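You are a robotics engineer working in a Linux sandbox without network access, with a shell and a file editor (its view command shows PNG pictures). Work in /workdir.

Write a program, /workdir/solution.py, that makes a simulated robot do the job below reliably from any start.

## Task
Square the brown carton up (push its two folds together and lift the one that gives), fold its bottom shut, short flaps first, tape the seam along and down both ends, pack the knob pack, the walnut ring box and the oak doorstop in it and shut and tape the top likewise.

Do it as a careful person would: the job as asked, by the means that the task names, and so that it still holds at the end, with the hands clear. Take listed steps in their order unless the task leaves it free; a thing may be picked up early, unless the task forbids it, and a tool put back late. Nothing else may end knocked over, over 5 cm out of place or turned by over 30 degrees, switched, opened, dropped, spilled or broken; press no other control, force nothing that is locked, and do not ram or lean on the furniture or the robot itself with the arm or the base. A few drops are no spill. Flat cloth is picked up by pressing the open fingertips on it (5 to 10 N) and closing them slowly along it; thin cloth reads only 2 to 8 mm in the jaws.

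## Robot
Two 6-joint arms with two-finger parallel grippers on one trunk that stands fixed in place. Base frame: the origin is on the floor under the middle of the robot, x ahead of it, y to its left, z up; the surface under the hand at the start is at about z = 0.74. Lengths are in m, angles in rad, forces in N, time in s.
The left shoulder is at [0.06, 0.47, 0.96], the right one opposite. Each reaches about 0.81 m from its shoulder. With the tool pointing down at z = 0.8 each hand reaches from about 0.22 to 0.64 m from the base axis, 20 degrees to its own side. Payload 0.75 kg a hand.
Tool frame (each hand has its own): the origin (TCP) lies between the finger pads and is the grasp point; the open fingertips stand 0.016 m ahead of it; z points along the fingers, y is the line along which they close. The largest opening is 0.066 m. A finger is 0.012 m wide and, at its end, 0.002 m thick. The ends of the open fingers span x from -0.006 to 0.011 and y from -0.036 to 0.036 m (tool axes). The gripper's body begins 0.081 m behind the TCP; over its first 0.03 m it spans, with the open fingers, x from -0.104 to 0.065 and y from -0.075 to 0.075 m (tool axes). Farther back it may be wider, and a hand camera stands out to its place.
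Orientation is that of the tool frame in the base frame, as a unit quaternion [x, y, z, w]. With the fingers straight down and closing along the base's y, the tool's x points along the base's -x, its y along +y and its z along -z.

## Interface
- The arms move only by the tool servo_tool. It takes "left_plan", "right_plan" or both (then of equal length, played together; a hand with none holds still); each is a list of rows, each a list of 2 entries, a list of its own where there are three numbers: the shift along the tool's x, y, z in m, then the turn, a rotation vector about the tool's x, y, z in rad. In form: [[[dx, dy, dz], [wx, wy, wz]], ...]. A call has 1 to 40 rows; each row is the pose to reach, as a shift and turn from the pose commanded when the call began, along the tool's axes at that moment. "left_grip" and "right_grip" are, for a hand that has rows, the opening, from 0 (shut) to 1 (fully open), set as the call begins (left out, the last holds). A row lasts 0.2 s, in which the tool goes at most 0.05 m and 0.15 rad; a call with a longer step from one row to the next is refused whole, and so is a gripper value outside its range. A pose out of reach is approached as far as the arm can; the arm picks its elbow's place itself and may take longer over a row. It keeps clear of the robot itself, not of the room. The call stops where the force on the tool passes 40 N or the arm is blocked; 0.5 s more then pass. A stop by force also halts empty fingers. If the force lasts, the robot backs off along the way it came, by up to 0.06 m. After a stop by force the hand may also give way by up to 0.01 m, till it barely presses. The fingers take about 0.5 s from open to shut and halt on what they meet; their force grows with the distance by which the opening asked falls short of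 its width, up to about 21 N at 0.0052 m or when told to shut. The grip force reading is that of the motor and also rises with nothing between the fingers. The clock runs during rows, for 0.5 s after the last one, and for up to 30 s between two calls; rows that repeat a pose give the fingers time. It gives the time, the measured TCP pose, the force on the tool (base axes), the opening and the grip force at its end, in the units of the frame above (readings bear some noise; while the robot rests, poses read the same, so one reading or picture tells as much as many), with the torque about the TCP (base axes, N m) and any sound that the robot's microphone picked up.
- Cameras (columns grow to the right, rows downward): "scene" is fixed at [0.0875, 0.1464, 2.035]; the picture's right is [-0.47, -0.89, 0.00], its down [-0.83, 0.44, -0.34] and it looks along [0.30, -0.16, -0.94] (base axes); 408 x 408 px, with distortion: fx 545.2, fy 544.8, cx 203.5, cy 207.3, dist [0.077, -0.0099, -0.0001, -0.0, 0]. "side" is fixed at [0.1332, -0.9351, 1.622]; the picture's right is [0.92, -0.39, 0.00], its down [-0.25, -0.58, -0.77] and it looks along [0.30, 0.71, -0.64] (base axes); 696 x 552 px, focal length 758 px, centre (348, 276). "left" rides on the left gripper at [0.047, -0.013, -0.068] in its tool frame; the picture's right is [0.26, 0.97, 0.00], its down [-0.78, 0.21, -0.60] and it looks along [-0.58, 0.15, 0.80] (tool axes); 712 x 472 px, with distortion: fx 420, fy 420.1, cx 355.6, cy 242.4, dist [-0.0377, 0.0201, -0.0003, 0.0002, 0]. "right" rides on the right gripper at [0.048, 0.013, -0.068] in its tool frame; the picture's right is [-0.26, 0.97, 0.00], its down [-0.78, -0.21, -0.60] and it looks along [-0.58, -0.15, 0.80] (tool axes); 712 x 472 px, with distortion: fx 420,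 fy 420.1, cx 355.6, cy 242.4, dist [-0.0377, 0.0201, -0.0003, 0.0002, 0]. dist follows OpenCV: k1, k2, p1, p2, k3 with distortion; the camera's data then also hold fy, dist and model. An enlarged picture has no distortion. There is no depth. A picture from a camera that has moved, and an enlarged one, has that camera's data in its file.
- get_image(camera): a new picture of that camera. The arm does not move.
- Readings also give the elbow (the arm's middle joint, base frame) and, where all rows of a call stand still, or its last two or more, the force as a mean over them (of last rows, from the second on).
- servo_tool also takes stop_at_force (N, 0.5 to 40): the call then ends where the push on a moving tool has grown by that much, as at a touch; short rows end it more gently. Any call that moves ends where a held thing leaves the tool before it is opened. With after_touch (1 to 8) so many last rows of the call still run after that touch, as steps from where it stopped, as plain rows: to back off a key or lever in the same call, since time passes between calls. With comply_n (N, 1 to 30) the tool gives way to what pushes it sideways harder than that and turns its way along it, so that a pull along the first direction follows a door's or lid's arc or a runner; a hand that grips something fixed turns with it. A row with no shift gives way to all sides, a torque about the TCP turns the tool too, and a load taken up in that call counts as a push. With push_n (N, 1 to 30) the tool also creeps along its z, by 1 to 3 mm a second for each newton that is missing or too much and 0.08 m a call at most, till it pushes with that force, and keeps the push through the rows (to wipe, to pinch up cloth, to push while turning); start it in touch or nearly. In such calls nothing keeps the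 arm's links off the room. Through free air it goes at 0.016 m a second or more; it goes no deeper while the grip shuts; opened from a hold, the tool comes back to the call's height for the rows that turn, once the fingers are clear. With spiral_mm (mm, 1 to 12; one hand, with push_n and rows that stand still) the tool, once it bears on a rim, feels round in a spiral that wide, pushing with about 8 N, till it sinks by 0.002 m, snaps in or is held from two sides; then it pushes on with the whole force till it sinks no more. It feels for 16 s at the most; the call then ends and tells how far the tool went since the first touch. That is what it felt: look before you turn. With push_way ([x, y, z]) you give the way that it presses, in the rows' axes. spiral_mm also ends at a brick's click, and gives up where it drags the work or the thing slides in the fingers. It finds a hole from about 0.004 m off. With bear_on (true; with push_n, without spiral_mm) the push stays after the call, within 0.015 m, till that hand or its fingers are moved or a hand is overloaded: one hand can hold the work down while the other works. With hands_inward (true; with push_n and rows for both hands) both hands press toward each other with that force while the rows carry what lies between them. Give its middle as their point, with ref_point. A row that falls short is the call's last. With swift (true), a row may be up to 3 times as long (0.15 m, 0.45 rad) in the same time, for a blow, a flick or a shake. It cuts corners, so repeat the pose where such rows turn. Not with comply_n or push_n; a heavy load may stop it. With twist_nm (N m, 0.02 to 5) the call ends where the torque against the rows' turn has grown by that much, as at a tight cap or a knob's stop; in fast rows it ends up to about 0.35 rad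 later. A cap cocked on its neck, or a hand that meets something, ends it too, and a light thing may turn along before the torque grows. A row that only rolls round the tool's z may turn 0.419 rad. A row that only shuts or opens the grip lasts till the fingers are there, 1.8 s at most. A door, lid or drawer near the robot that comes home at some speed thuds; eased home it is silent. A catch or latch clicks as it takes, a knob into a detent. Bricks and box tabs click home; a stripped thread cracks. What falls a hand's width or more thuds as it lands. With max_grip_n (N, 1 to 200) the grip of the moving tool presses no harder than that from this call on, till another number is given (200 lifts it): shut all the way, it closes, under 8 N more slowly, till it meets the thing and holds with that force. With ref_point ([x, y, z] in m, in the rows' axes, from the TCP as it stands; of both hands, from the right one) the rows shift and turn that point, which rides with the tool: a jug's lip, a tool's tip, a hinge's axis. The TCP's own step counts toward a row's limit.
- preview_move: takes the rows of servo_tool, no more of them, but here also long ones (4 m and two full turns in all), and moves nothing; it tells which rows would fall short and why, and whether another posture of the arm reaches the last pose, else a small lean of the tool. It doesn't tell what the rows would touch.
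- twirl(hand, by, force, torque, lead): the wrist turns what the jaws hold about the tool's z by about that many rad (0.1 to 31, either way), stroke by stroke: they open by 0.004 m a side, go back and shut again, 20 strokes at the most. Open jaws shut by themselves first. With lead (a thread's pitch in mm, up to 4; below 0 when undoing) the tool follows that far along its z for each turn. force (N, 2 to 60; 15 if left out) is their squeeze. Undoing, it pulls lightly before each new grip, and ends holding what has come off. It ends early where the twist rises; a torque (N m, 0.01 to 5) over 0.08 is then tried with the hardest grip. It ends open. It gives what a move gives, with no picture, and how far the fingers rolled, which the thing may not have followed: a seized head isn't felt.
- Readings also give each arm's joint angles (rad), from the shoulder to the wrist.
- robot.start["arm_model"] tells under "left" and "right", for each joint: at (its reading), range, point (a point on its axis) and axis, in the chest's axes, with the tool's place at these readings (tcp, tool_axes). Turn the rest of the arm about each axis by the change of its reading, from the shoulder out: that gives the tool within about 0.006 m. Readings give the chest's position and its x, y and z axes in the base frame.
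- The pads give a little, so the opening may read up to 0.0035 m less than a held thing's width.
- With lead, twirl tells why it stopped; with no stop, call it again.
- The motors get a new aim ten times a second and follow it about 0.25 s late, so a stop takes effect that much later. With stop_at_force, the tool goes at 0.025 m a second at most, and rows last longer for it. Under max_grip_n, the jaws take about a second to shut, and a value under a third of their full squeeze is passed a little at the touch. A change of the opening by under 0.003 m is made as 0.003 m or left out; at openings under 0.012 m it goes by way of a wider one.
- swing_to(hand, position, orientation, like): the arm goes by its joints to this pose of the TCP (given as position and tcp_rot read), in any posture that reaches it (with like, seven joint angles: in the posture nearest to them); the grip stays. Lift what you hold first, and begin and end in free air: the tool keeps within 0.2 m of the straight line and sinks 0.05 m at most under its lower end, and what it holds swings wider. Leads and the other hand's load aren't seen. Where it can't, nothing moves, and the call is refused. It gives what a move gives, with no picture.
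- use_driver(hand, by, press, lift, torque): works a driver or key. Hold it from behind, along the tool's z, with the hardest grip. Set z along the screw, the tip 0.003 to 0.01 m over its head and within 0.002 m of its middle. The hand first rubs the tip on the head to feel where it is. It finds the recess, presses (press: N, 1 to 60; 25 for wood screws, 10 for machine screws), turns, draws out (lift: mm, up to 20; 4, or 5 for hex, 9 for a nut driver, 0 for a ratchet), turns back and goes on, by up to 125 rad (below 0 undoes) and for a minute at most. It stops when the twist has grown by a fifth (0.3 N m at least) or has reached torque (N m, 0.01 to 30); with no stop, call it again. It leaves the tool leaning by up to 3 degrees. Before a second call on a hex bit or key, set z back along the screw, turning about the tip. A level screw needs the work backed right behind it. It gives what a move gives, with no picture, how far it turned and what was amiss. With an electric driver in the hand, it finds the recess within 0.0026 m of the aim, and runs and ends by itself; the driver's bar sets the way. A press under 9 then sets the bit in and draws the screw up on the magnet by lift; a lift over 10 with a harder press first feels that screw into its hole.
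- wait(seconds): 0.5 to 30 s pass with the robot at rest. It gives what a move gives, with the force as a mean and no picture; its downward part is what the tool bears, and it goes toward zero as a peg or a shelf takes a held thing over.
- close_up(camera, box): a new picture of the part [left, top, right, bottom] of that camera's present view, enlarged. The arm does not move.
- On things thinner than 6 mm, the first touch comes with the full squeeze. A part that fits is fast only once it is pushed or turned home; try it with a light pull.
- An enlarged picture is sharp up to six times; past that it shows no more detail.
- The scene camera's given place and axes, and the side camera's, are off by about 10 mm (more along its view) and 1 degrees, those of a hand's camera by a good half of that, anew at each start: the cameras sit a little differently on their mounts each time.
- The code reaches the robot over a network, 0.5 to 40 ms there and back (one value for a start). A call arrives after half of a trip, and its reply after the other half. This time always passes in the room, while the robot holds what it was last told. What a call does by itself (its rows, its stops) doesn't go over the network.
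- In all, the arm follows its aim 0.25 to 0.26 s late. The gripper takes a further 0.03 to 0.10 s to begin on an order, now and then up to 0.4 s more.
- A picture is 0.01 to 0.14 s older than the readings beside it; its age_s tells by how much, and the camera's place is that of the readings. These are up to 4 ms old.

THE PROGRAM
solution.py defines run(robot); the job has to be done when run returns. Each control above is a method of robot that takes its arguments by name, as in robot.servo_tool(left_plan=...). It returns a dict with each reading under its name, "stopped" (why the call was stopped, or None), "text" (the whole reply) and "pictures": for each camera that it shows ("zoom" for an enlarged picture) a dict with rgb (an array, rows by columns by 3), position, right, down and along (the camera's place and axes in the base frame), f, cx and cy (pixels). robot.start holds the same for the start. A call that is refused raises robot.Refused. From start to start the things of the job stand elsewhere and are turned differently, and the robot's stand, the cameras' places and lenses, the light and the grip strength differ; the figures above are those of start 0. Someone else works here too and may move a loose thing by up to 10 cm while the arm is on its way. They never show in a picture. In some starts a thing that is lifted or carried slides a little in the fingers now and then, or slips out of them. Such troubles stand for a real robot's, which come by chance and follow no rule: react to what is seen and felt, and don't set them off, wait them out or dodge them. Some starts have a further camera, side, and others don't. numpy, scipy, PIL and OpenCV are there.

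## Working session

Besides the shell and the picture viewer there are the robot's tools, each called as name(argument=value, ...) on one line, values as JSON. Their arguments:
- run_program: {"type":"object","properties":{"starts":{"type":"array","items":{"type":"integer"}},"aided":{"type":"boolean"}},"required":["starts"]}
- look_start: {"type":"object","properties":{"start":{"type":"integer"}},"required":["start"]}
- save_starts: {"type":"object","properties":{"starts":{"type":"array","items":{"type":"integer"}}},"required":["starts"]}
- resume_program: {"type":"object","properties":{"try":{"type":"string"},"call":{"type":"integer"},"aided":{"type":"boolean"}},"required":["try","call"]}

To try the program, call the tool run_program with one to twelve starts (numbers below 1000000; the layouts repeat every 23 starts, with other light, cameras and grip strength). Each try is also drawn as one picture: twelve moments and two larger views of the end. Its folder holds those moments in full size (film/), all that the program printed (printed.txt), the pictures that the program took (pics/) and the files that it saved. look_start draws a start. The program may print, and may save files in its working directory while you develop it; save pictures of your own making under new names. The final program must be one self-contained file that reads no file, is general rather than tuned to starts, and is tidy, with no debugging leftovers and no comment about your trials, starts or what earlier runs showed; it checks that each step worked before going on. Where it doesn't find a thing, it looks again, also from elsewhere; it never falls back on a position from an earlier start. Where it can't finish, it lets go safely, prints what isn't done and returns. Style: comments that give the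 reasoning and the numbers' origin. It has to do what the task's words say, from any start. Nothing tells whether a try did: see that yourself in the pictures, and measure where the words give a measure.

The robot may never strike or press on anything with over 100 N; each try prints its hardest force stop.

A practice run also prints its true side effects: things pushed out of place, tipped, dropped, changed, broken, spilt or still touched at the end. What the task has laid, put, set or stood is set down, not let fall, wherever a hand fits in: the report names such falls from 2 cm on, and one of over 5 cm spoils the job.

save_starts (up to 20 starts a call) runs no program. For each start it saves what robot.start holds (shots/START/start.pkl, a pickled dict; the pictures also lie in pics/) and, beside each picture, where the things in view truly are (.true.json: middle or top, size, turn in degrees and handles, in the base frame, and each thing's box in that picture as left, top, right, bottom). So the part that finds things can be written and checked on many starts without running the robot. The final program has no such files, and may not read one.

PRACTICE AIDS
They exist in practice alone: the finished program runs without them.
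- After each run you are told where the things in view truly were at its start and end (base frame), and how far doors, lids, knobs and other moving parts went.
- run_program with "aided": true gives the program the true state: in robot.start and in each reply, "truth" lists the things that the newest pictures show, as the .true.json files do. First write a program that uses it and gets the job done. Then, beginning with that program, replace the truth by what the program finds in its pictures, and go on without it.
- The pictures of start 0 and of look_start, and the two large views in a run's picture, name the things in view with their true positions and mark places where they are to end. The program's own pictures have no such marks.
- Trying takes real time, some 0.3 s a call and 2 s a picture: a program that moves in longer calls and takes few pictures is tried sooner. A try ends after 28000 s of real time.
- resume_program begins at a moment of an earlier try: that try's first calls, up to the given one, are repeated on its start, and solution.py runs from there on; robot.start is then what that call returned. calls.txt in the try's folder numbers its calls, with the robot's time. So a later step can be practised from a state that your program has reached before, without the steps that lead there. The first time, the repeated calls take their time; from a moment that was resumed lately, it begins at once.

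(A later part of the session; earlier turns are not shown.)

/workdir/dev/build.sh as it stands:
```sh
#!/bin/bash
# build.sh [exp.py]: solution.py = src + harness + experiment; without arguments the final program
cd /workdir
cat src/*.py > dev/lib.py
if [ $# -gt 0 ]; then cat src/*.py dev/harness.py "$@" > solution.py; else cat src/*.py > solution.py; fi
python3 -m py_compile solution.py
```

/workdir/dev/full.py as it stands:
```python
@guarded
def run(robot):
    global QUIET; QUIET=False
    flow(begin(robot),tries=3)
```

```bash
cd /workdir; cat src/a_core.py src/b_view.py
```

```text
"""Squares up a flat carton, shuts and tapes its bottom, packs three things, shuts and tapes its top.

Lengths are in metres. Poses are 4 x 4 matrices; a hand's pose is that of the point between its
fingertips, with the tool's axes. Joint angles are in radians, all other angles in degrees.
"""
import itertools
from collections import namedtuple
from contextlib import suppress
from functools import partial

import cv2
import numpy as np
from scipy.optimize import least_squares
from scipy.spatial.transform import Rotation

TABLE = 0.74        # height of the table top; both hands feel for it, which ties all heights to it
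TIP = 0.016         # the fingertips stand this far ahead of the TCP
FULL_OPEN = 0.066


class Failed(Exception):
    """A step did not have the effect that it should have."""


# ---------------------------------------------------------------------------------------- geometry

def shift(x=0.0, y=0.0, z=0.0):
    pose = np.eye(4)
    pose[:3, 3] = x, y, z
    return pose


def motion(offset, rotvec):
    pose = shift(*offset)
    pose[:3, :3] = cv2.Rodrigues(np.asarray(rotvec, float))[0]
    return pose


def turn_x(angle):
    return motion((0, 0, 0), (np.radians(angle), 0, 0))


def turn_y(angle):
    return motion((0, 0, 0), (0, np.radians(angle), 0))


def turn_z(angle):
    return motion((0, 0, 0), (0, 0, np.radians(angle)))


def on_table(x, y, yaw=0.0):
    return shift(x, y, TABLE) @ turn_z(yaw)


def yaw_of(pose):
    return np.degrees(np.arctan2(pose[1, 0], pose[0, 0]))


def rotvec_of(pose):
    return Rotation.from_matrix(pose[:3, :3]).as_rotvec()


def place(pose, points):
    return np.asarray(points, float) @ pose[:3, :3].T + pose[:3, 3]


def blend(a, b, share):
    """The pose that lies the given share of the way from a to b."""
    pose = a @ motion((0, 0, 0), share * rotvec_of(inv(a) @ b))
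    pose[:3, 3] = a[:3, 3] + share * (b[:3, 3] - a[:3, 3])
    return pose


def distance(a, b):
    """How far apart two poses are, as a length and as an angle in radians."""
    return norm(a[:3, 3] - b[:3, 3]), norm(rotvec_of(inv(a) @ b))


def wrap(angle, period=360.0):
    return (angle + period / 2) % period - period / 2


def sin(angle):
    return np.sin(np.radians(angle))


def cos(angle):
    return np.cos(np.radians(angle))


def block(xs, ys, zs):
    """The corners of a block; its bounds are given in millimetres."""
    return np.array(list(itertools.product(xs, ys, zs)), float) / 1000


inv, norm = np.linalg.inv, np.linalg.norm
DOWN = turn_y(180)  # fingers down and closing along y; the bulky side of the hand points to +x
LEVEL = np.eye(3)[:2]


# -------------------------------------------------------------------------------------------- arms

# The hand as convex solids, measured in pictures of it: finger rail, camera, bulky side, wrist.
HAND_BODY = [block((-21, 21), (-80, 80), (-122, -95)), block((22, 65), (-26, 26), (-113, -88)),
             block((-125, -22), (-22, 22), (-160, -113)), block((-35, 35), (-35, 35), (-230, -120))]


def fingers(width):
    """The last 45 mm of both fingers, which taper to their tips, as measured in pictures."""
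    one = np.vstack([block((-1.4, 8.5), (0.2, 1.3), (0,)), block((-18.3, 17.2), (5.1, 21.5), (-45,))])
    return [(one + (0, width / 2, 0)) * (1, side, 1) for side in (1, -1)]


def whole_fingers(width, start=0.0):
    """Both fingers, generously, from a distance behind their tips up to the rail."""
    one = np.vstack([block((-3 - 0.4 * start, 10 + 0.3 * start), (-1, 3 + 0.5 * start), (1 - start,)),
                     block((-30, 30), (-1, 38), (-70, -95))])
    return [(one + (0, width / 2, 0)) * (1, side, 1) for side in (1, -1)]


def hand_at(pose, width):
    return [place(pose, part) for part in HAND_BODY + whole_fingers(width)]


HAND_POINTS = np.vstack(hand_at(np.eye(4), FULL_OPEN))


class Arm:
    """One arm's kinematics, with the errors of its readings: an offset for each joint and a shift."""

    # Link lengths, and the upper arm's built-in bend, as robot.start["arm_model"] has them.
    UPPER, FORE, HAND, BEND = 0.3059, 0.3000, 0.1997 + TIP, 0.1974
    REACH = 0.592   # of the wrist; a stretched arm cannot make up for its sag
    STIFFNESS = np.array([72, 225, 220, 95, 140, 30])   # N m per rad, from the joints' lag under known loads

    def __init__(self, name, start):
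        self.name = name
        self.side = 1 if name == "left" else -1
        model = start["arm_model"][name]
        self.shoulder = np.add(model["point"][1], start["chest position"])
        self.limits = np.delete(model["range"], 2, axis=0) + (0.02, -0.02)  # joint 3 is a dummy
        self.errors = np.zeros(9)
        self.load = []      # what the hand holds, as solids in its own frame
        self.put_back = None    # the step that returns this to where it was taken from
        self.busy = False   # it holds the work, and must not be parked for a better view
        self.far = 0.615    # the leaflets' stands begin here at the nearest
        self.read(start)
        self.rebase()

    def read(self, reply):
        self.joints = np.delete(reply[self.name + "_joint angles"], 2)
        turned = Rotation.from_quat(reply[self.name + "_tcp_rot"]).as_rotvec()
        self.reading = motion(reply[self.name + "_position"], turned) @ shift(z=TIP)
        self.width = reply[self.name + "_grip_width"]

    def rebase(self):
        """Takes the measured pose for the commanded one, as the robot does after a stop."""
        self.command = self.reading
        self.aim_at(self.joints)

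    def aim_at(self, posture):
        self.goal, self.posture = self.actual(posture), posture
        self.lead = np.zeros(3)     # how far the command has to lie beyond the goal for the hand to get there
        self.force = np.zeros(3)    # what the fingertips are to push with at the goal

    def leaning(self, lean, roll):
        """The hand's attitude, leaning out to its own side. At a roll of 90 its bulky side is outward, at -90 inward."""
        return turn_x(-self.side * lean) @ turn_z(self.side * roll) @ DOWN

    def nominal(self, joints):
        waist, upper, elbow, roll, pitch, spin = np.degrees(joints)
        base = shift(*self.shoulder) @ turn_z(-self.side * waist)
        wrist = (base @ turn_y(upper + np.degrees(self.BEND)) @ shift(z=self.UPPER)
                 @ turn_y(elbow - 90 - np.degrees(self.BEND)) @ shift(x=self.FORE))
        return (wrist @ turn_x(-self.side * roll) @ turn_y(pitch) @ turn_x(-self.side * spin)
                @ turn_y(90) @ shift(z=self.HAND))

    def actual(self, joints, errors=None):
        errors = self.errors if errors is None else errors
        return shift(*errors[6:]) @ self.nominal(joints + errors[:6])

    @property
    def pose(self):
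        return self.actual(self.joints) @ inv(self.nominal(self.joints)) @ self.reading

    def give(self, joints, force):
        """How far the soft joints must be commanded past a posture for the fingertips to push with a force."""
        if not force.any():
            return 0.0
        jacobian = [(self.nominal(joints + step) - self.nominal(joints))[:3, 3] / 1e-5 for step in 1e-5 * np.eye(6)]
        return jacobian @ force / self.STIFFNESS

    def solids(self):
        """The whole arm as convex solids, a little too large, for telling what it hides."""
        pose, bulk = self.pose, block(*[(-48, 48)] * 3)
        waist, upper = np.degrees(self.joints[:2])
        elbow = place(shift(*self.shoulder) @ turn_z(-self.side * waist) @ turn_y(upper + np.degrees(self.BEND)),
                      (0, 0, self.UPPER))
        links = itertools.pairwise([self.shoulder, elbow, place(pose, (0, 0, -self.HAND))])
        return [np.vstack([bulk + a, bulk + b]) for a, b in links] + hand_at(pose, self.width)

    def wrist(self, pose):
        return pose[:3, 3] - self.HAND * pose[:3, 2] - self.errors[6:] - self.shoulder

    def solutions(self, pose):
        """Both postures (as they would be read) for a pose; one beyond reach gives the stretched arm."""
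        wrist = self.wrist(pose)
        span = min(norm(wrist), self.UPPER + self.FORE - 0.004)
        azimuth, rise = np.arctan2(wrist[1], wrist[0]), np.arcsin(wrist[2] / norm(wrist))
        at_shoulder = np.arccos((self.UPPER ** 2 + span ** 2 - self.FORE ** 2) / (2 * self.UPPER * span))
        at_wrist = np.arcsin(np.sin(at_shoulder) * self.UPPER / self.FORE)
        upper, droop = np.pi / 2 - rise - at_shoulder - self.BEND, at_wrist - rise
        rest = inv(turn_z(np.degrees(azimuth)) @ turn_y(np.degrees(droop))) @ pose @ turn_y(-90)
        found = []
        for flip in (1, -1):
            roll = np.arctan2(flip * rest[1, 0], -flip * rest[2, 0])
            spin = np.arctan2(flip * rest[0, 1], flip * rest[0, 2])
            joints = np.array([-self.side * azimuth, upper, droop + np.pi / 2 - upper, -self.side * roll,
                               flip * np.arccos(np.clip(rest[0, 0], -1, 1)), -self.side * spin])
            found.append(wrap(joints - self.errors[:6], 2 * np.pi))
        return found

    def follow(self, poses, posture, slack):
        """The postures that lead through neighbouring poses from the given one on."""
        path = []
        for pose in poses:
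            turns = [wrap(joints - posture, 2 * np.pi) for joints in self.solutions(pose)]
            posture = np.clip(posture + min(turns, key=norm), *self.limits.T)
            short, askew = distance(self.actual(posture), pose)
            if short > slack or askew > 10 * slack:
                raise Failed(f"the {self.name} arm does not reach {np.round(pose[:3, 3], 3)}")
            path.append(posture)
        return path

    def posture_for(self, poses):
        """The posture from which the arm gets through all poses farthest from its joints' ends, or None."""
        if max(norm(self.wrist(pose)) for pose in poses) > self.REACH:
            return None
        dense = [poses[0]] + interpolate({self: poses[0]}, {self: poses}, 0.03, 0.2)[self]
        best, best_room = None, -np.inf
        for first in self.solutions(poses[0]):
            try:
                path = np.array(self.follow(dense, first, slack=0.002))
            except Failed:
                continue
            room = min((path - self.limits[:, 0])[:, 3:].min(), (self.limits[:, 1] - path)[:, 3:].min())
            if room > best_room:
                best, best_room = path[0], room
        return best

    def parked(self, wrist):
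        """The arm drawn in high and to its own side, out of the scene camera's view of the work."""
        return np.r_[-0.7, -0.65, 2.2, wrist]

    def route(self, end, obstacles):
        """Postures up to `end`, so close to each other that the robot follows the same joint path."""
        def through(*stops):
            return [joints for a, b in itertools.pairwise(stops)
                    for joints in np.linspace(a, b, int(np.abs(b - a).max() / 0.12) + 2)[1:]]

        def raised(joints, height):
            pose = self.actual(joints)
            pose[2, 3] = height + max(self.actual(ends)[2, 3] for ends in (start, end))
            return np.clip(min(self.solutions(pose), key=lambda other: norm(other - joints)), *self.limits.T)

        def drawn_in(joints, share):
            return joints + share * (self.parked(joints[3:]) - joints)

        # The arm goes no farther out of its way than it must, and rather keeps a load over the table.
        start = self.posture
        floor = min(TABLE + 0.08, *(self.outline(joints)[:, 2].min() - 0.005 for joints in (start, end)))
        detours = ([(drawn_in, 0)] + [(raised, height) for height in (0.01, 0.04, 0.1, 0.2) if self.load]
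                   + [(drawn_in, share) for share in (0.3, 0.6, 1)])
        for detour, amount in detours:
            path = through(start, detour(start, amount), detour(end, amount), end)
            if self.stays_clear(path, floor, obstacles):
                break
        return path

    def outline(self, joints):
        return place(self.actual(joints), np.vstack([HAND_POINTS, *self.load]))

    def stays_clear(self, postures, floor, obstacles=()):
        """Whether hand and load stay above a floor, the robot's stand and upright cylinders, and short of the leaflets.

        Those that face the robot lean back; those that face away overhang to 35 mm behind their foot.
        """
        x, y, z = np.vstack([self.outline(joints) for joints in postures]).T
        return (np.all(z > np.where(x < 0.23, 0.85, floor))
                and np.all((x < self.far + np.minimum(0.005 + 0.45 * (z - TABLE), 0.03)) | (z > 1.03))
                and all(np.all((z > top) | (np.hypot(x - cx, y - cy) > radius)) for cx, cy, radius, top in obstacles))


def interpolate(starts, paths, step, turn):
    """Fills in poses, the same number for each arm, so that none is more than a step from the last."""
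    dense = {arm: [starts[arm]] for arm in paths}
    for i in range(max(map(len, paths.values()))):
        legs = {arm: (dense[arm][-1], path[min(i, len(path) - 1)]) for arm, path in paths.items()}
        count = max(np.max(np.divide(distance(*leg), (step, turn))) for leg in legs.values())
        count = max(1, int(np.ceil(count - 1e-6)))
        for arm, leg in legs.items():
            dense[arm] += [blend(*leg, (j + 1) / count) for j in range(count)]
    return {arm: poses[1:] for arm, poses in dense.items()}


def together(steps):
    """Turns a list of poses for several hands into a path for each hand."""
    return {arm: [poses[arm] for poses in steps] for arm in steps[0]}


class Mover:
    """Moves the hands to true poses, in spite of the readings' errors and the soft joints."""

    def __init__(self, robot):
        self.robot = robot
        self.left, self.right = self.arms = Arm("left", robot.start), Arm("right", robot.start)

    def play(self, postures, grip=None, hold=1, **options):
        """Sends the arms through postures, as rows of tool poses."""
        paths = {arm: [arm.nominal(joints) @ shift(z=-TIP) for joints in path] for arm, path in postures.items()}
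        rows = interpolate({arm: arm.command @ shift(z=-TIP) for arm in paths}, paths, 0.048, 0.145)
        rows = {arm: poses + poses[-1:] * hold for arm, poses in rows.items()}
        if grip is not None:
            options.update({arm.name + "_grip": grip[arm] if isinstance(grip, dict) else grip for arm in rows})
        for first in range(0, max(map(len, rows.values())), 40):
            for arm, poses in rows.items():
                steps = [shift(z=TIP) @ inv(arm.command) @ pose for pose in poses[first:first + 40]]
                options[arm.name + "_plan"] = [[s[:3, 3].tolist(), rotvec_of(s).tolist()] for s in steps]
                arm.command = poses[first:first + 40][-1] @ shift(z=TIP)
            reply = self.robot.servo_tool(**options)
            trouble = reply["stopped"] or next((reply[key] for key in reply if "out of reach" in key), None)
            for arm in self.arms:
                arm.read(reply)
                if reply["stopped"] or any(key.startswith(arm.name) and "out of reach" in key for key in reply):
                    arm.rebase()
            if trouble:
                raise Failed(trouble)

    def move(self, paths, step=0.03, turn=0.12, push=None, **options):
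        """Moves straight through true poses; on the way each hand's push changes to the given one, or to none."""
        paths = {arm: path if isinstance(path, list) else [path] for arm, path in paths.items()}
        dense = interpolate({arm: arm.goal for arm in paths}, paths, step, turn)
        postures = {arm: arm.follow([shift(*arm.lead) @ pose for pose in poses], arm.posture, 0.012 + norm(arm.lead))
                    for arm, poses in dense.items()}
        forces = {arm: np.linspace(arm.force, (push or {}).get(arm, np.zeros(3)), len(path) + 1)[1:]
                  for arm, path in postures.items()}
        self.play({arm: [joints + arm.give(joints, force) for joints, force in zip(path, forces[arm])]
                   for arm, path in postures.items()}, **options)
        for arm, poses in dense.items():
            arm.goal, arm.posture, arm.force = poses[-1], postures[arm][-1], forces[arm][-1]

    def learn(self, arms, axes=np.eye(3), point=(0, 0, 0), within=0.0):
        """Leads from now on by what the hands' point trails along the axes. Returns the arms that trailed."""
        lags = {arm: axes.T @ axes @ (place(arm.goal, point) - place(arm.pose, point)) for arm in arms}
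        trailing = [arm for arm in arms if norm(lags[arm]) > within]
        for arm in trailing:
            arm.lead = np.clip(arm.lead + 0.9 * lags[arm], -0.03, 0.03)
        return trailing

    def settle(self, paths, within=0.002, axes=np.eye(3), point=(0, 0, 0), **options):
        """Moves, then corrects along the given axes until the hands' point is where it should be."""
        self.move(paths, **options)
        for _ in range(4):
            trailing = self.learn(paths, axes, point, within)
            if not trailing:
                break
            self.stay(trailing)

    def stay(self, arms, **options):
        self.move({arm: arm.goal for arm in arms}, push={arm: arm.force for arm in arms}, **options)

    def grip(self, arms, width):
        self.stay(arms, grip=min(width / FULL_OPEN, 1.0), hold=3)

    def rise(self, arms, height, **options):
        self.move({arm: shift(z=height) @ arm.goal for arm in arms}, **options)

    @staticmethod
    def lag(arms):
        return max(distance(arm.pose, arm.goal)[0] for arm in arms)

    def obstacles(self):
        return []

    def swing(self, postures, **options):
        """Goes joint by joint to postures, by way of the parking place where the direct way is unsafe."""
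        for arm, end in postures.items():
            if arm.posture[4] * end[4] < 0:
                self.bend_over(arm, end)
        self.play({arm: arm.route(end, self.obstacles()) for arm, end in postures.items()}, **options)
        for arm, end in postures.items():
            arm.aim_at(end)
            if np.abs(arm.joints - end).max() > 0.5:
                arm.rebase()
                raise Failed(f"the {arm.name} arm ended in another posture")

    def bend_over(self, arm, end):
        """Bends the wrist to its other side. Rows of poses cannot lead through a straight wrist."""
        before, after = (arm.parked((end[3], np.copysign(0.5, joints[4]), end[5])) for joints in (arm.posture, end))
        self.swing({arm: before}, hold=0)
        tcp = arm.nominal(after) @ shift(z=-TIP)
        arm.read(self.robot.swing_to(hand=arm.name, position=tcp[:3, 3].tolist(), like=np.insert(after, 2, 0).tolist(),
                                     orientation=Rotation.from_matrix(tcp[:3, :3]).as_quat().tolist()))
        arm.command, arm.posture = arm.nominal(after), after

    def approach(self, plans, **options):
        """Swings to the first pose of each plan, in a posture that serves for the whole plan."""
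        postures = {arm: arm.posture_for(plan) for arm, plan in plans.items()}
        if any(posture is None for posture in postures.values()):
            raise Failed("the work is out of reach")
        self.swing(postures, **options)

    def park(self, *arms):
        away = {arm: arm.parked(arm.posture[3:]) for arm in arms or self.arms if not arm.busy}
        away = {arm: posture for arm, posture in away.items() if np.abs(posture - arm.posture).max() > 0.05}
        if away:
            self.swing(away)


# ---------------------------------------------------------------------------------------- pictures

# The part of the table that the job's things stand on; much of it is bare at any time.
TABLE_PATCH = np.dstack([*np.meshgrid(np.linspace(0.3, 0.6, 60), np.linspace(-0.55, 0.25, 160)),
                         np.full((160, 60), TABLE)])


class View:
    """A picture with its camera; `fix` takes the camera from its reported pose to its true one."""

    def __init__(self, picture, fix, tint=None, hidden=()):
        self.rgb = cv2.GaussianBlur(picture["rgb"].astype(np.float32), (0, 0), 0.8)
        axes = np.column_stack([picture["right"], picture["down"], picture["along"]])
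        self.reported = motion(picture["position"], Rotation.from_matrix(axes).as_rotvec())
        self.pose = fix @ self.reported
        self.focal = np.array([picture["f"], picture.get("fy", picture["f"])])
        self.centre = np.array([picture["cx"], picture["cy"]])
        self.radial = picture.get("dist", (0, 0))[:2]
        self.size = np.array(self.rgb.shape[1::-1])
        self.hidden = [solid for solid in hidden if place(inv(self.pose), solid)[:, 2].min() > 0.02]

        # Log ratios of the channels, taken from those of the grey table, cancel colour cast and shadows.
        red, green, blue = np.log(self.rgb + 8).transpose(2, 0, 1)
        tones = np.dstack([green, red - blue, red - green])
        pixels = self.project(TABLE_PATCH)
        ground = sample(tones, pixels)[self.shows(pixels)]
        ground = ground if len(ground) > 50 else tones[::8, ::8].reshape(-1, 3)
        ground = ground[ground[:, 0] > np.percentile(ground[:, 0], 85) - 0.5]
        apart = np.abs(ground[:, 1] - (np.percentile(ground[:, 1], 25) if tint is None else tint[0]))
        ground = np.median(ground[apart <= apart.min() + 0.06], axis=0)
        self.tint = ground[1:] if tint is None else tint
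        self.light, self.warm, self.red = (tones - np.float32([ground[0], *self.tint])).transpose(2, 0, 1)

    def project(self, points, pose=None):
        local = place(inv(self.pose if pose is None else pose), points)
        flat = local[..., :2] / np.maximum(local[..., 2:], 0.01)
        r2 = np.minimum((flat ** 2).sum(-1, keepdims=True), 2.0)
        return self.centre + self.focal * flat * (1 + self.radial[0] * r2 + self.radial[1] * r2 ** 2)

    def shows(self, pixels, margin=3):
        return np.all((pixels >= margin) & (pixels < self.size - margin), axis=-1)

    def pixel_size(self, point):
        return place(inv(self.pose), point)[..., 2] / self.focal[0]

    def onto(self, points, height):
        """Where the lines of sight through points meet a level plane."""
        rays = points - self.pose[:3, 3]
        return self.pose[:3, 3] + rays * ((height - self.pose[2, 3]) / rays[..., 2:])

    def mask(self, solids):
        """Which pixels lie within the outline of any of the convex solids."""
        mask = np.zeros(self.rgb.shape[:2], np.uint8)
        for solid in solids:
            cv2.fillConvexPoly(mask, cv2.convexHull(np.int32(self.project(solid) * 16)), 1, shift=4)
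        return mask

    def covers(self, solids, pixels):
        return sample(self.mask(solids), pixels[None])[0] > 0


def sample(image, pixels, outside=0.0):
    return cv2.remap(image, pixels.astype(np.float32), None, cv2.INTER_LINEAR, borderValue=outside)


class Edges:
    """Points on the outline of convex solids, each matched to the place nearby where a field drops.

    A field is a picture that is about 1 on the thing looked for and about 0 on the table.
    """

    def __init__(self, view, field, solids, reach, hidden=()):
        corners = np.vstack(solids)
        pixels = view.project(corners)
        scale = view.pixel_size(corners.mean(0))
        shares, normals, start = [], [], 0
        for solid in solids:
            hull = start + cv2.convexHull(pixels[start:start + len(solid)].astype(np.float32),
                                          returnPoints=False).ravel()
            for a, b in zip(hull, np.roll(hull, -1)):
                along = pixels[b] - pixels[a]
                count = min(int(norm(along) * scale / 0.003 + 0.7), 200)
                for t in (np.arange(count) + 0.5) / max(count, 1):
                    shares.append(np.bincount([a, b], [1 - t, t], len(corners)))
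                    normals.append(np.array([along[1], -along[0]]) / norm(along))
            start += len(solid)
        shares, normals = np.array(shares), np.array(normals)
        points = view.project(shares @ corners)
        beside = points + normals * max(0.002 / scale, 3)
        outline = ~view.covers(solids, beside)
        free = outline & view.shows(points, 6) & ~view.covers([*view.hidden, *hidden], beside)
        self.expected, self.in_sight = int(free.sum()), free.sum() / max(outline.sum(), 1)

        # The drop across 3 pixels to either side, at each offset along the outward normal.
        offsets = np.arange(-int(reach / scale) - 5, int(reach / scale) + 6)
        lines = points[:, None] + offsets[:, None] * normals[:, None]
        aside = normals[:, None, ::-1] * (1.5, -1.5)
        profile = sum(sample(field, lines + k * aside, np.nan) for k in (-1, 0, 1)) / 3
        drop = np.nan_to_num(cv2.filter2D(profile, -1, np.array([[1, 2, 2, 0, -2, -2, -1]]) / 5))
        weight = 1 - 0.5 * (offsets / offsets[-1]) ** 2
        best = 4 + np.argmax((drop * weight)[:, 4:-4], axis=1)
        before, peak, after = (drop[np.arange(len(best)), best + k] for k in (-1, 0, 1))
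        keep = free & (peak > 0.2) & (peak >= np.maximum(before, after))
        offset = offsets[best] + 0.5 * (after - before) / np.maximum(2 * peak - before - after, 1e-6)
        self.view, self.scale = view, scale
        self.shares, self.normals = shares[keep], normals[keep]
        self.found = (points + offset[:, None] * normals)[keep]

    def gaps(self, solids, camera=None):
        """How far the solids' outline lies from the edges found, in millimetres."""
        pixels = self.view.project(self.shares @ np.vstack(solids), camera)
        return ((pixels - self.found) * self.normals).sum(1) * self.scale * 1000

    def support(self, solids, within=2.0):
        """The share of the outline that the picture bears out."""
        return (np.abs(self.gaps(solids)) < within).sum() / max(self.expected, 1)


def robust(gaps, scale=1.0):
    """Residuals whose squares level off, so that stray edges have little say."""
    return np.sign(gaps) * scale * np.sqrt(np.log1p((gaps / scale) ** 2))


def fit(views, field, shape, guess, spread, reaches=(0.012, 0.006, 0.003)):
    """Adjusts the numbers that `shape` takes until its outline lies on the pictures' edges.

    Returns them with the share of the visible outline that agrees and the share that is visible.
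    """
    def residuals(steps, scale):
        solids = shape(guess + steps * spread)
        return np.concatenate([steps] + [robust(e.gaps(solids), scale) / scale for e in edges])

    steps = np.zeros(len(guess))
    for reach in reaches:
        edges = [Edges(view, field(view), shape(guess + steps * spread), reach) for view in views]
        steps = least_squares(residuals, steps, args=(300 * reach,), max_nfev=15).x
    found = guess + steps * spread
    support = np.average([e.support(shape(found)) for e in edges], weights=[e.expected + 1 for e in edges])
    return found, support, max(e.in_sight for e in edges)


def search(view, field, solids, centre, extent, yaws, grid=0.003):
    """The best coarse match of solids, given about the origin, within an extent of a centre: (score, x, y, yaw).

    The field should be high within the solids and low in a band around them. The picture is laid out
    on a level plane for this, so that the shape looks much the same everywhere.
    """
    corners = np.vstack(solids)
    height = centre[2] + corners[:, 2].mean()
    half = int((1.15 * norm(view.onto(corners + centre, height)[:, :2] - centre[:2], axis=1).max() + 0.015) / grid)
    play = np.int32(np.divide(extent, grid))
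    xs, ys = np.meshgrid(*(centre[i] + np.arange(-half - play[i], half + play[i] + 1) * grid for i in (0, 1)))
    field = np.where(view.mask(view.hidden), 0.3, np.clip(field, 0, 1)).astype(np.float32)
    flat = sample(field, view.project(np.dstack([xs, ys, np.full_like(xs, height)])), 0.3)
    band = cv2.getStructuringElement(cv2.MORPH_ELLIPSE, (2 * int(0.008 / grid) + 1,) * 2)
    best = (-np.inf,)
    for yaw in yaws:
        mask = np.zeros((2 * half + 1,) * 2, np.float32)
        for solid in solids:
            shadow = view.onto(place(shift(*centre) @ turn_z(yaw), solid), height)[:, :2] - centre[:2]
            cv2.fillConvexPoly(mask, cv2.convexHull(np.int32((shadow / grid + half) * 16)), 1, shift=4)
        around = cv2.dilate(mask, band) - mask
        scores = cv2.matchTemplate(flat, mask / mask.sum() - around / around.sum(), cv2.TM_CCORR)
        _, top, _, spot = cv2.minMaxLoc(scores)
        best = max(best, (top, *(centre[:2] + (spot - play) * grid), yaw))
    return best
```

```bash
cd /workdir; dev/build.sh dev/full.py && echo built; cat src/c_cal.py src/d_things.py src/e_look.py
```

```text
built


# ------------------------------------------------------------------------------------- calibration

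def darkness(view):
    """The field of the black fingers: the brightest colour channel, on a log scale, from the picture's median."""
    bright = np.log(view.rgb.max(2) + 15)
    return 1.4 * (np.median(bright) - bright)


class Rig(Mover):
    """The arms and the cameras, measured against each other and against the table."""

    # The errors to be expected, after the robot's description: joint offsets and shift; a camera's pose.
    ARM_SPREAD = np.r_[np.radians([0.5, 0.5, 0.5, 2.5, 2.5, 2.5]), [0.006] * 3]
    CAMERA_SPREAD = np.r_[[0.010] * 3, [np.radians(1.0)] * 3]

    def __init__(self, robot):
        super().__init__(robot)
        self.scene_fix, self.tints = np.eye(4), {}
        self.scene = View(robot.start["pictures"]["scene"], self.scene_fix)
        self.mounts = {arm: np.eye(4) for arm in self.arms}
        self.sightings, self.touches, self.unknowns = [], [], np.zeros(24)

    def view(self, camera, picture, fix):
        view = View(picture, fix, self.tints.get(camera), self.left.solids() + self.right.solids())
        self.tints[camera] = view.tint
        return view

    def overview(self):
        return self.view("scene", self.robot.get_image(camera="scene")["pictures"]["scene"], self.scene_fix)

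    def zoom(self, point, size):
        """An enlarged scene picture of a square of the given size about a point."""
        half = min(size / 2 / self.scene.pixel_size(point), self.scene.size.min() / 2)
        u, v = np.clip(self.scene.project(point), half, self.scene.size - half)
        box = [int(round(edge)) for edge in (u - half, v - half, u + half, v + half)]
        return self.view("scene", self.robot.close_up(camera="scene", box=box)["pictures"]["zoom"], self.scene_fix)

    def hand_view(self, arm):
        picture = self.robot.get_image(camera=arm.name)["pictures"][arm.name]
        view = self.view(arm.name, picture, arm.pose @ self.mounts[arm] @ inv(arm.reading))
        view.hidden += [place(arm.pose, np.vstack([tip, tip[:4] + 1.3 * (tip[4:] - tip[:4])]))
                        for tip in fingers(arm.width)]
        return view

    def calibrate(self):
        """Shows each hand to the scene camera in ten postures and to its own camera, and solves for all errors."""
        self.swing({arm: arm.parked(arm.posture[3:]) for arm in self.arms}, grip=1.0)
        backdrop = self.overview()
        for arm in self.arms:
            self.approach({arm: [shift(0.31, arm.side * 0.1 - 0.1, 0.86) @ DOWN]}, hold=2)
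            self.measure_mount(arm)
            for posture in self.showing_postures(arm, backdrop):
                self.swing({arm: posture}, hold=2)
                view = self.zoom(place(arm.pose, (0, 0, -0.02)), 0.2)
                self.sightings.append((arm, arm.joints, inv(arm.nominal(arm.joints)) @ arm.reading, view))
            self.park(arm)
        if self.solve(coarse=True) < 0.5:
            raise Failed("the fingertips are not seen where the arms put them")

    def measure_mount(self, arm):
        """The fingers seem displaced in the hand's own picture by just what its camera is off."""
        def displaced(x):
            return shift(*eye) @ motion(x[:3], x[3:]) @ shift(*-eye)

        view = self.hand_view(arm)
        eye = place(inv(arm.pose), view.pose[:3, 3])
        view.hidden = [place(arm.pose, root) for root in whole_fingers(FULL_OPEN, 30)]
        tips = [np.vstack([tip[:4], tip[:4] + 0.9 * (tip[4:] - tip[:4])]) for tip in fingers(FULL_OPEN)]
        found, support, _ = fit([view], darkness, lambda x: [place(arm.pose @ displaced(x), tip) for tip in tips],
                                np.zeros(6), 0.6 * self.CAMERA_SPREAD, (0.015, 0.008, 0.004, 0.002))
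        if support > 0.6:
            self.mounts[arm] = inv(displaced(found))

    @staticmethod
    def showing_postures(arm, backdrop):
        """Widely spread postures, with the wrist bent either way, that show the fingertips against a light ground."""
        light = cv2.erode(backdrop.light, np.ones((9, 9)))
        spread = np.random.default_rng(0)
        last = arm.posture
        for branch, leans in [(0, (10, 40)), (0, (40, 70))] * 3 + [(1, (65, 95)), (1, (30, 80))] * 2:
            for _ in range(1500):
                x, y, z = spread.uniform((0.28, -0.18, 0.82), (0.52, 0.22, 0.96))
                azimuth, lean, roll = spread.uniform((-50, leans[0], -180), (90, leans[1], 180))
                pose = (shift(x, arm.side * y - 0.04, z) @ turn_z(arm.side * azimuth) @ turn_x(-arm.side * lean)
                        @ DOWN @ turn_z(roll))
                tips = backdrop.project(place(pose, np.vstack(fingers(FULL_OPEN))))
                if not backdrop.shows(tips, 20).all() or sample(light, tips[None]).min() < -0.5:
                    continue
                posture = arm.solutions(pose)[branch]
                if (np.all((posture > arm.limits[:, 0] + 0.2) & (posture < arm.limits[:, 1] - 0.2))
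                        and distance(arm.actual(posture), pose)[0] < 0.001 and abs(posture[4]) > 0.4
                        and norm((posture - last)[3:]) > 0.9 and arm.stays_clear([posture], TABLE + 0.08)
                        and not backdrop.covers([place(pose, part) for part in HAND_BODY], tips).any()):
                    last = posture
                    yield posture
                    break

    def solve(self, coarse=False):
        """Fits arms and scene camera to the sightings and touches. Returns the share of edges that agree."""
        def unpack(x):
            eye = self.scene.reported[:3, 3]
            errors = {arm: x[6 + 9 * i:15 + 9 * i] * self.ARM_SPREAD for i, arm in enumerate(self.arms)}
            step = x[:6] * self.CAMERA_SPREAD
            return shift(*eye) @ motion(step[:3], step[3:]) @ shift(*-eye), errors

        def poses(records, errors):
            return [arm.actual(joints, errors[arm]) @ trim for arm, joints, trim, *_ in records]

        def residuals(x, scale):
            fix, errors = unpack(x)
            seen = [robust(e.gaps([place(pose, tips)], fix @ e.view.reported), scale) / scale
                    for e, pose in zip(edges, poses(self.sightings, errors))]
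            felt = [(place(pose, np.vstack(fingers(0)))[:, 2].min() - TABLE) / 0.0003
                    for pose in poses(self.touches, errors)]
            return np.concatenate([*seen, felt, x])

        tips = np.vstack(fingers(FULL_OPEN))
        for scale in [4.0] * coarse + [1.5, 0.8]:
            fix, errors = unpack(self.unknowns)
            edges = []
            for (*_, view), pose in zip(self.sightings, poses(self.sightings, errors)):
                view.pose, view.hidden = fix @ view.reported, []
                if scale > 2:   # at first the fingers may be centimetres from where they are expected
                    about = [place(pose, tip) - pose[:3, 3] for tip in fingers(FULL_OPEN)]
                    match = search(view, darkness(view), about, pose[:3, 3], (0.05, 0.05), [0], grid=0.002)
                    pose = shift(*(match[1:3] - pose[:2, 3])) @ pose
                edges.append(Edges(view, darkness(view), [place(pose, tip) for tip in fingers(FULL_OPEN)], 0.005,
                                   [place(pose, part) for part in HAND_BODY + whole_fingers(FULL_OPEN, 42)]))
            self.unknowns = least_squares(residuals, self.unknowns, args=(scale,), max_nfev=25).x
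        self.scene_fix, errors = unpack(self.unknowns)
        self.scene.pose = self.scene_fix @ self.scene.reported
        for arm in self.arms:
            arm.errors = errors[arm]
            arm.goal = shift(*-arm.lead) @ arm.actual(arm.posture)
        return np.mean([e.support([place(pose, tips)], 1.0) for e, pose in zip(edges, poses(self.sightings, errors))])


# ------------------------------------------------------------------------------------------ things

# The carton, measured in pictures: half its length and width to the middle of the board, and so on.
HALF_LENGTH, HALF_WIDTH, WALL, FLAP, BOARD = 0.097, 0.067, 0.096, 0.066, 0.0035
HALF_FLAT = 0.1613


def card(view):
    return np.minimum(view.warm, 0.6) / 0.35


def reddish(view):
    return np.clip(view.red - 0.08, 0, 0.45) / 0.3


def orange_or_red(view):
    """For the gun on the table, where the top of its roll may glare a pale yellow or white."""
    lit = np.clip((view.light + view.red + 0.7) / 0.3, 0, 1)    # unlike the brownish floor
    return np.max([reddish(view), lit * card(view), np.clip(view.light - 0.1, 0, 0.3) / 0.25], axis=0)


def white_or_blue(view):
    return np.clip(view.light, -0.1, 0.25) / 0.35 + np.clip(-view.warm, 0, 0.6) / 0.4


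class Thing:
    """Something on the table. Its state is x, y and yaw, followed by whatever else its shape takes."""

    def __init__(self, name, shape, period, state=(0.46, -0.02, 0.0), spread=(), field=card, area=(0.2, 0.3)):
        self.name, self.period, self.field = name, period, field
        self.shape = shape if callable(shape) else partial(list, shape)
        self.state, self.spread = np.array(state, float), np.r_[0.02, 0.02, 10.0, spread]
        self.home, self.area = np.r_[state[:2], TABLE], area     # where to search: a centre and its extent
        self.size = 2 * norm(np.vstack(self.shape(*state[3:]))[:, :2], axis=1).max()
        self.seen = False

    @property
    def pose(self):
        return on_table(*self.state[:3])

    @property
    def top(self):
        return np.vstack(self.solids())[:, 2].max()

    def facing(self, yaw):
        """Of the poses in which it looks the same, the one nearest to a yaw."""
        return on_table(*self.state[:2], yaw + wrap(self.state[2] - yaw, self.period))

    def solids(self, state=None):
        state = self.state if state is None else state
        return [place(on_table(*state[:3]), solid) for solid in self.shape(*state[3:])]


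class Item(Thing):
    """A thing to pack. It is taken across its y; `off_centre` is how far along its x a grip is still safe."""

    def __init__(self, name, solid, period, off_centre, field=card):
        super().__init__(name, [solid], period, field=field)
        self.width, self.height, self.off_centre = np.ptp(solid[:, 1]), solid[:, 2].max(), off_centre
        self.opening = min(self.width + 0.02, FULL_OPEN)

    def grip(self, turn, along, tilt, lean=0):
        """A hand's pose in the item's frame, with the fingertips at least 7 mm below its top."""
        tips = shift(along, 0, self.height - (0.013 if lean else 0.010))
        return turn_z(turn) @ tips @ turn_x(lean) @ turn_y(-tilt) @ DOWN @ shift(x=-0.0035)


def make_items():
    """In the order of packing. The doorstop's +x is its tall end."""
    wedge = np.vstack([block((-55,), (-19, 19), (0, 4)), block((35, 50), (-19, 19), (34,)),
                       block((55,), (-19, 19), (0, 28))])
    return [Item("knob pack", block((-47.5, 47.5), (-25, 25), (0, 32)), 180, 0.033, white_or_blue),
            Item("oak doorstop", wedge, 360, 0.040),
            Item("walnut ring box", block((-27, 27), (-27, 27), (0, 38)), 90, 0.012)]


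def cylinder(x, y, radius, zs):
    return np.array([(x + radius * cos(a), y + radius * sin(a), z) for a in range(0, 360, 15) for z in zs]) / 1000


# The tape gun as it lies, its nose toward +x: the roll, the handle, and the middle of the roller.
GUN_SHAPE = [cylinder(38, 9, 54, (3, 53)),
             np.vstack([block((-152, -22), (-28.5, -6), (17, 39)), block((-152, -22), (-23.5, -11), (12, 44))])]
ROLLER = np.array([0.141, -0.050, 0.029])

# Flat, the carton's x runs from the fold that stays down to the one that gives; +y is its top.
FLAT_SHAPE = [block((-161.3, 161.3), (-48, 48), (0, 9)), block((-157.6, 157.6), (-114, 114), (0, 9))]


def lying_shape(angle):
    """The carton lying on a long wall, with its short walls at an angle to that; the origin is under that wall."""
    base = block((-98.5, 98.5), (-114, 114), (0,))
    return [np.vstack([base, base + (0.134 * cos(angle), 0, 0.134 * sin(angle) + BOARD)])]


def standing_shape(rim, shear, *flaps):
    """The standing carton, with x along the seam. An upper flap stands upright at 0 degrees and is shut at 90."""
    # The boards do not meet at the corners, the flaps still less than the walls. The short flaps fold a board lower.
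    low = rim - BOARD
    solids = [np.vstack([block((-95, 95), (-68.5, 68.5), (1000 * rim,)), block((-93, 93), (-68.5, 68.5), (0,)),
                         block((-98.5, 98.5), (-65, 65), (1000 * low,)), block((-98.5, 98.5), (-63, 63), (0,))])]
    creases = [(0, HALF_LENGTH, low, 63), (180, HALF_LENGTH, low, 63), (90, HALF_WIDTH, rim, 93), (270, HALF_WIDTH, rim, 93)]
    for (turn, out, height, half), angle in zip(creases, flaps):
        solids.append(place(turn_z(turn) @ shift(out, 0, height) @ turn_y(-angle),
                            block((-1.7, 1.7), (-half, half), (0, 1000 * FLAP))))
    return [solid @ np.array([[1, 0, 0], [sin(shear), cos(shear), 0], [0, 0, 1]]) for solid in solids]


class Plan:
    """The table seen from above as a grid of 4 mm cells, for telling what is in the way."""

    CELL, ORIGIN, SHAPE = 0.004, np.array([0.1, -0.7]), (300, 175)

    @classmethod
    def points(cls):
        rows, columns = np.indices(cls.SHAPE)
        return np.dstack([cls.ORIGIN + cls.CELL * np.dstack([columns, rows]), np.full(cls.SHAPE, TABLE)])

    @classmethod
    def covered(cls, solids, below=0.045, margin=0.0):
        """The cells under those parts of convex solids that are lower than `below` over the table."""
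        cells = np.zeros(cls.SHAPE, np.uint8)
        for solid in solids:
            low, high = solid[solid[:, 2] < TABLE + below], solid[solid[:, 2] >= TABLE + below, None]
            if len(low):
                cuts = low + (high - low) * (TABLE + below - low[:, 2:]) / (high[..., 2:] - low[:, 2:])
                outline = (np.vstack([low, *cuts])[:, :2] - cls.ORIGIN) / cls.CELL
                cv2.fillConvexPoly(cells, cv2.convexHull(np.int32(outline * 16)), 1, shift=4)
        return cv2.distanceTransform(1 - cells, cv2.DIST_L2, 3) <= margin / cls.CELL if margin else cells > 0


class Watcher(Rig):
    """Finds the things and keeps track of them."""

    def __init__(self, robot):
        super().__init__(robot)
        self.carton = Thing("carton", FLAT_SHAPE, 180, (0.43, -0.15, 0.0))
        self.gun = Thing("tape gun", GUN_SHAPE, 360, (0.46, -0.46, 0.0), field=orange_or_red, area=(0.13, 0.18))
        self.items = make_items()     # those not yet packed

    def obstacles(self):
        carton = self.carton
        return [(*carton.state[:2], carton.size / 2 + 0.03, carton.top + 0.025)] if carton.top > TABLE + 0.03 else []

    def others(self, thing):
        return [solid for other in (self.carton, self.gun, *self.items) if other.seen and other is not thing
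                for solid in other.solids()]

    def match(self, thing, views, state, glimpse=False):
        """Takes the state that fits the pictures best near a given one, if they bear it out.

        If a glimpse will do, a thing that the arms hide almost wholly keeps its state unless what shows of it disagrees.
        """
        for view in views:
            view.hidden = view.hidden + self.others(thing)
        fits = [fit(views, thing.field, thing.solids, state, thing.spread)]
        if isinstance(thing, Item) and thing.period == 360:     # from above, a wedge's two ends look much alike
            fits.append(fit(views, thing.field, thing.solids, state + (0, 0, 180), thing.spread))
        state, support, in_sight = fits[-1] if fits[-1][1] > fits[0][1] + 0.1 else fits[0]
        self.note(thing, views, state, support, in_sight)
        stayed = thing.seen and norm(state[:2] - thing.state[:2]) < 0.008 and abs(state[2] - thing.state[2]) < 6
        if in_sight < 0.25:
            return glimpse and (in_sight < 0.04 or support > 0.7 and stayed)
        # Two long sides alone, or the gun's roll, give up to 0.65; that is enough only if the thing has not moved.
        if support < (0.58 if stayed and glimpse else 0.7):
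            return False
        thing.state, thing.seen = state, True
        return True

    def note(self, *args):
        pass

    def close_view(self, thing, state):
        return self.zoom(np.vstack(thing.solids(state)).mean(0), 1.15 * thing.size + 0.08)

    def glance(self, thing, glimpse=False):
        """Looks where the thing was, with the arms where they are."""
        return self.match(thing, [self.close_view(thing, thing.state)], thing.state, glimpse)

    def search_in(self, thing, view, centre, extent):
        field = thing.field(view) * (1 - view.mask(self.others(thing)))
        yaws = thing.state[2] + np.arange(-thing.period / 2, thing.period / 2, 5 if thing.size > 0.2 else 10)
        # A thing looks the same only over a part of the picture, so a wide area is searched in tiles.
        counts = np.int32(np.divide(extent, 0.2 * norm(view.pose[:3, 3] - centre))) + 1
        tiles = itertools.product(*(np.linspace(-e, e, 2 * n + 1)[1::2] for e, n in zip(extent, counts)), [0])
        _, *found = max(search(view, field, thing.shape(*thing.state[3:]), centre + tile, extent / counts, yaws)
                        for tile in tiles)
        return np.r_[found, thing.state[3:]]

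    def find(self, thing):
        """Looks where the thing was, then all over the table from above, then from both hands."""
        if thing.seen and self.glance(thing):
            return
        self.park()
        for centre, extent in ((thing.home, thing.area), ((0.45, -0.42, TABLE), (0.2, 0.2)), ((0.45, -0.1, TABLE), (0.2, 0.2))):
            state = self.search_in(thing, self.zoom(np.array(centre), 0.75), np.array(centre), extent)
            if self.match(thing, [self.close_view(thing, state)], state):
                return
        outlooks = [(self.left, 0.12), (self.right, -0.12), (self.right, -0.45), (self.right, -0.33)]
        for arm, y in sorted(outlooks, key=lambda outlook: abs(outlook[1] - thing.state[1]))[:3]:
            if arm.busy or arm.load:
                continue
            self.approach({arm: [shift(0.28, y, 1.0) @ DOWN]}, grip=1.0, hold=2)
            view = self.hand_view(arm)
            state = self.search_in(thing, view, np.array([0.46, y, TABLE]), (0.2, 0.2))
            self.park(arm)
            if self.match(thing, [view], state):
                return
        thing.seen = False
        raise Failed(f"the {thing.name} is not to be seen")

    def close_in(self, thing, plan, by_hand=False, **options):
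        """Brings the hands to the first poses of plan() and looks again, as somebody may have moved the thing."""
        for _ in range(4):
            paths, before = plan(), thing.pose
            self.approach(paths, hold=2, **options)
            self.learn(paths)
            views = [self.hand_view(arm) for arm in paths] if by_hand else [self.close_view(thing, thing.state)]
            if (self.match(thing, views, thing.state, glimpse=True)
                    and np.all(np.less(distance(before, thing.pose), (0.015, 0.2)))):
                return
            self.park()
            self.find(thing)
        raise Failed(f"the {thing.name} is not where the hands go for it")
```

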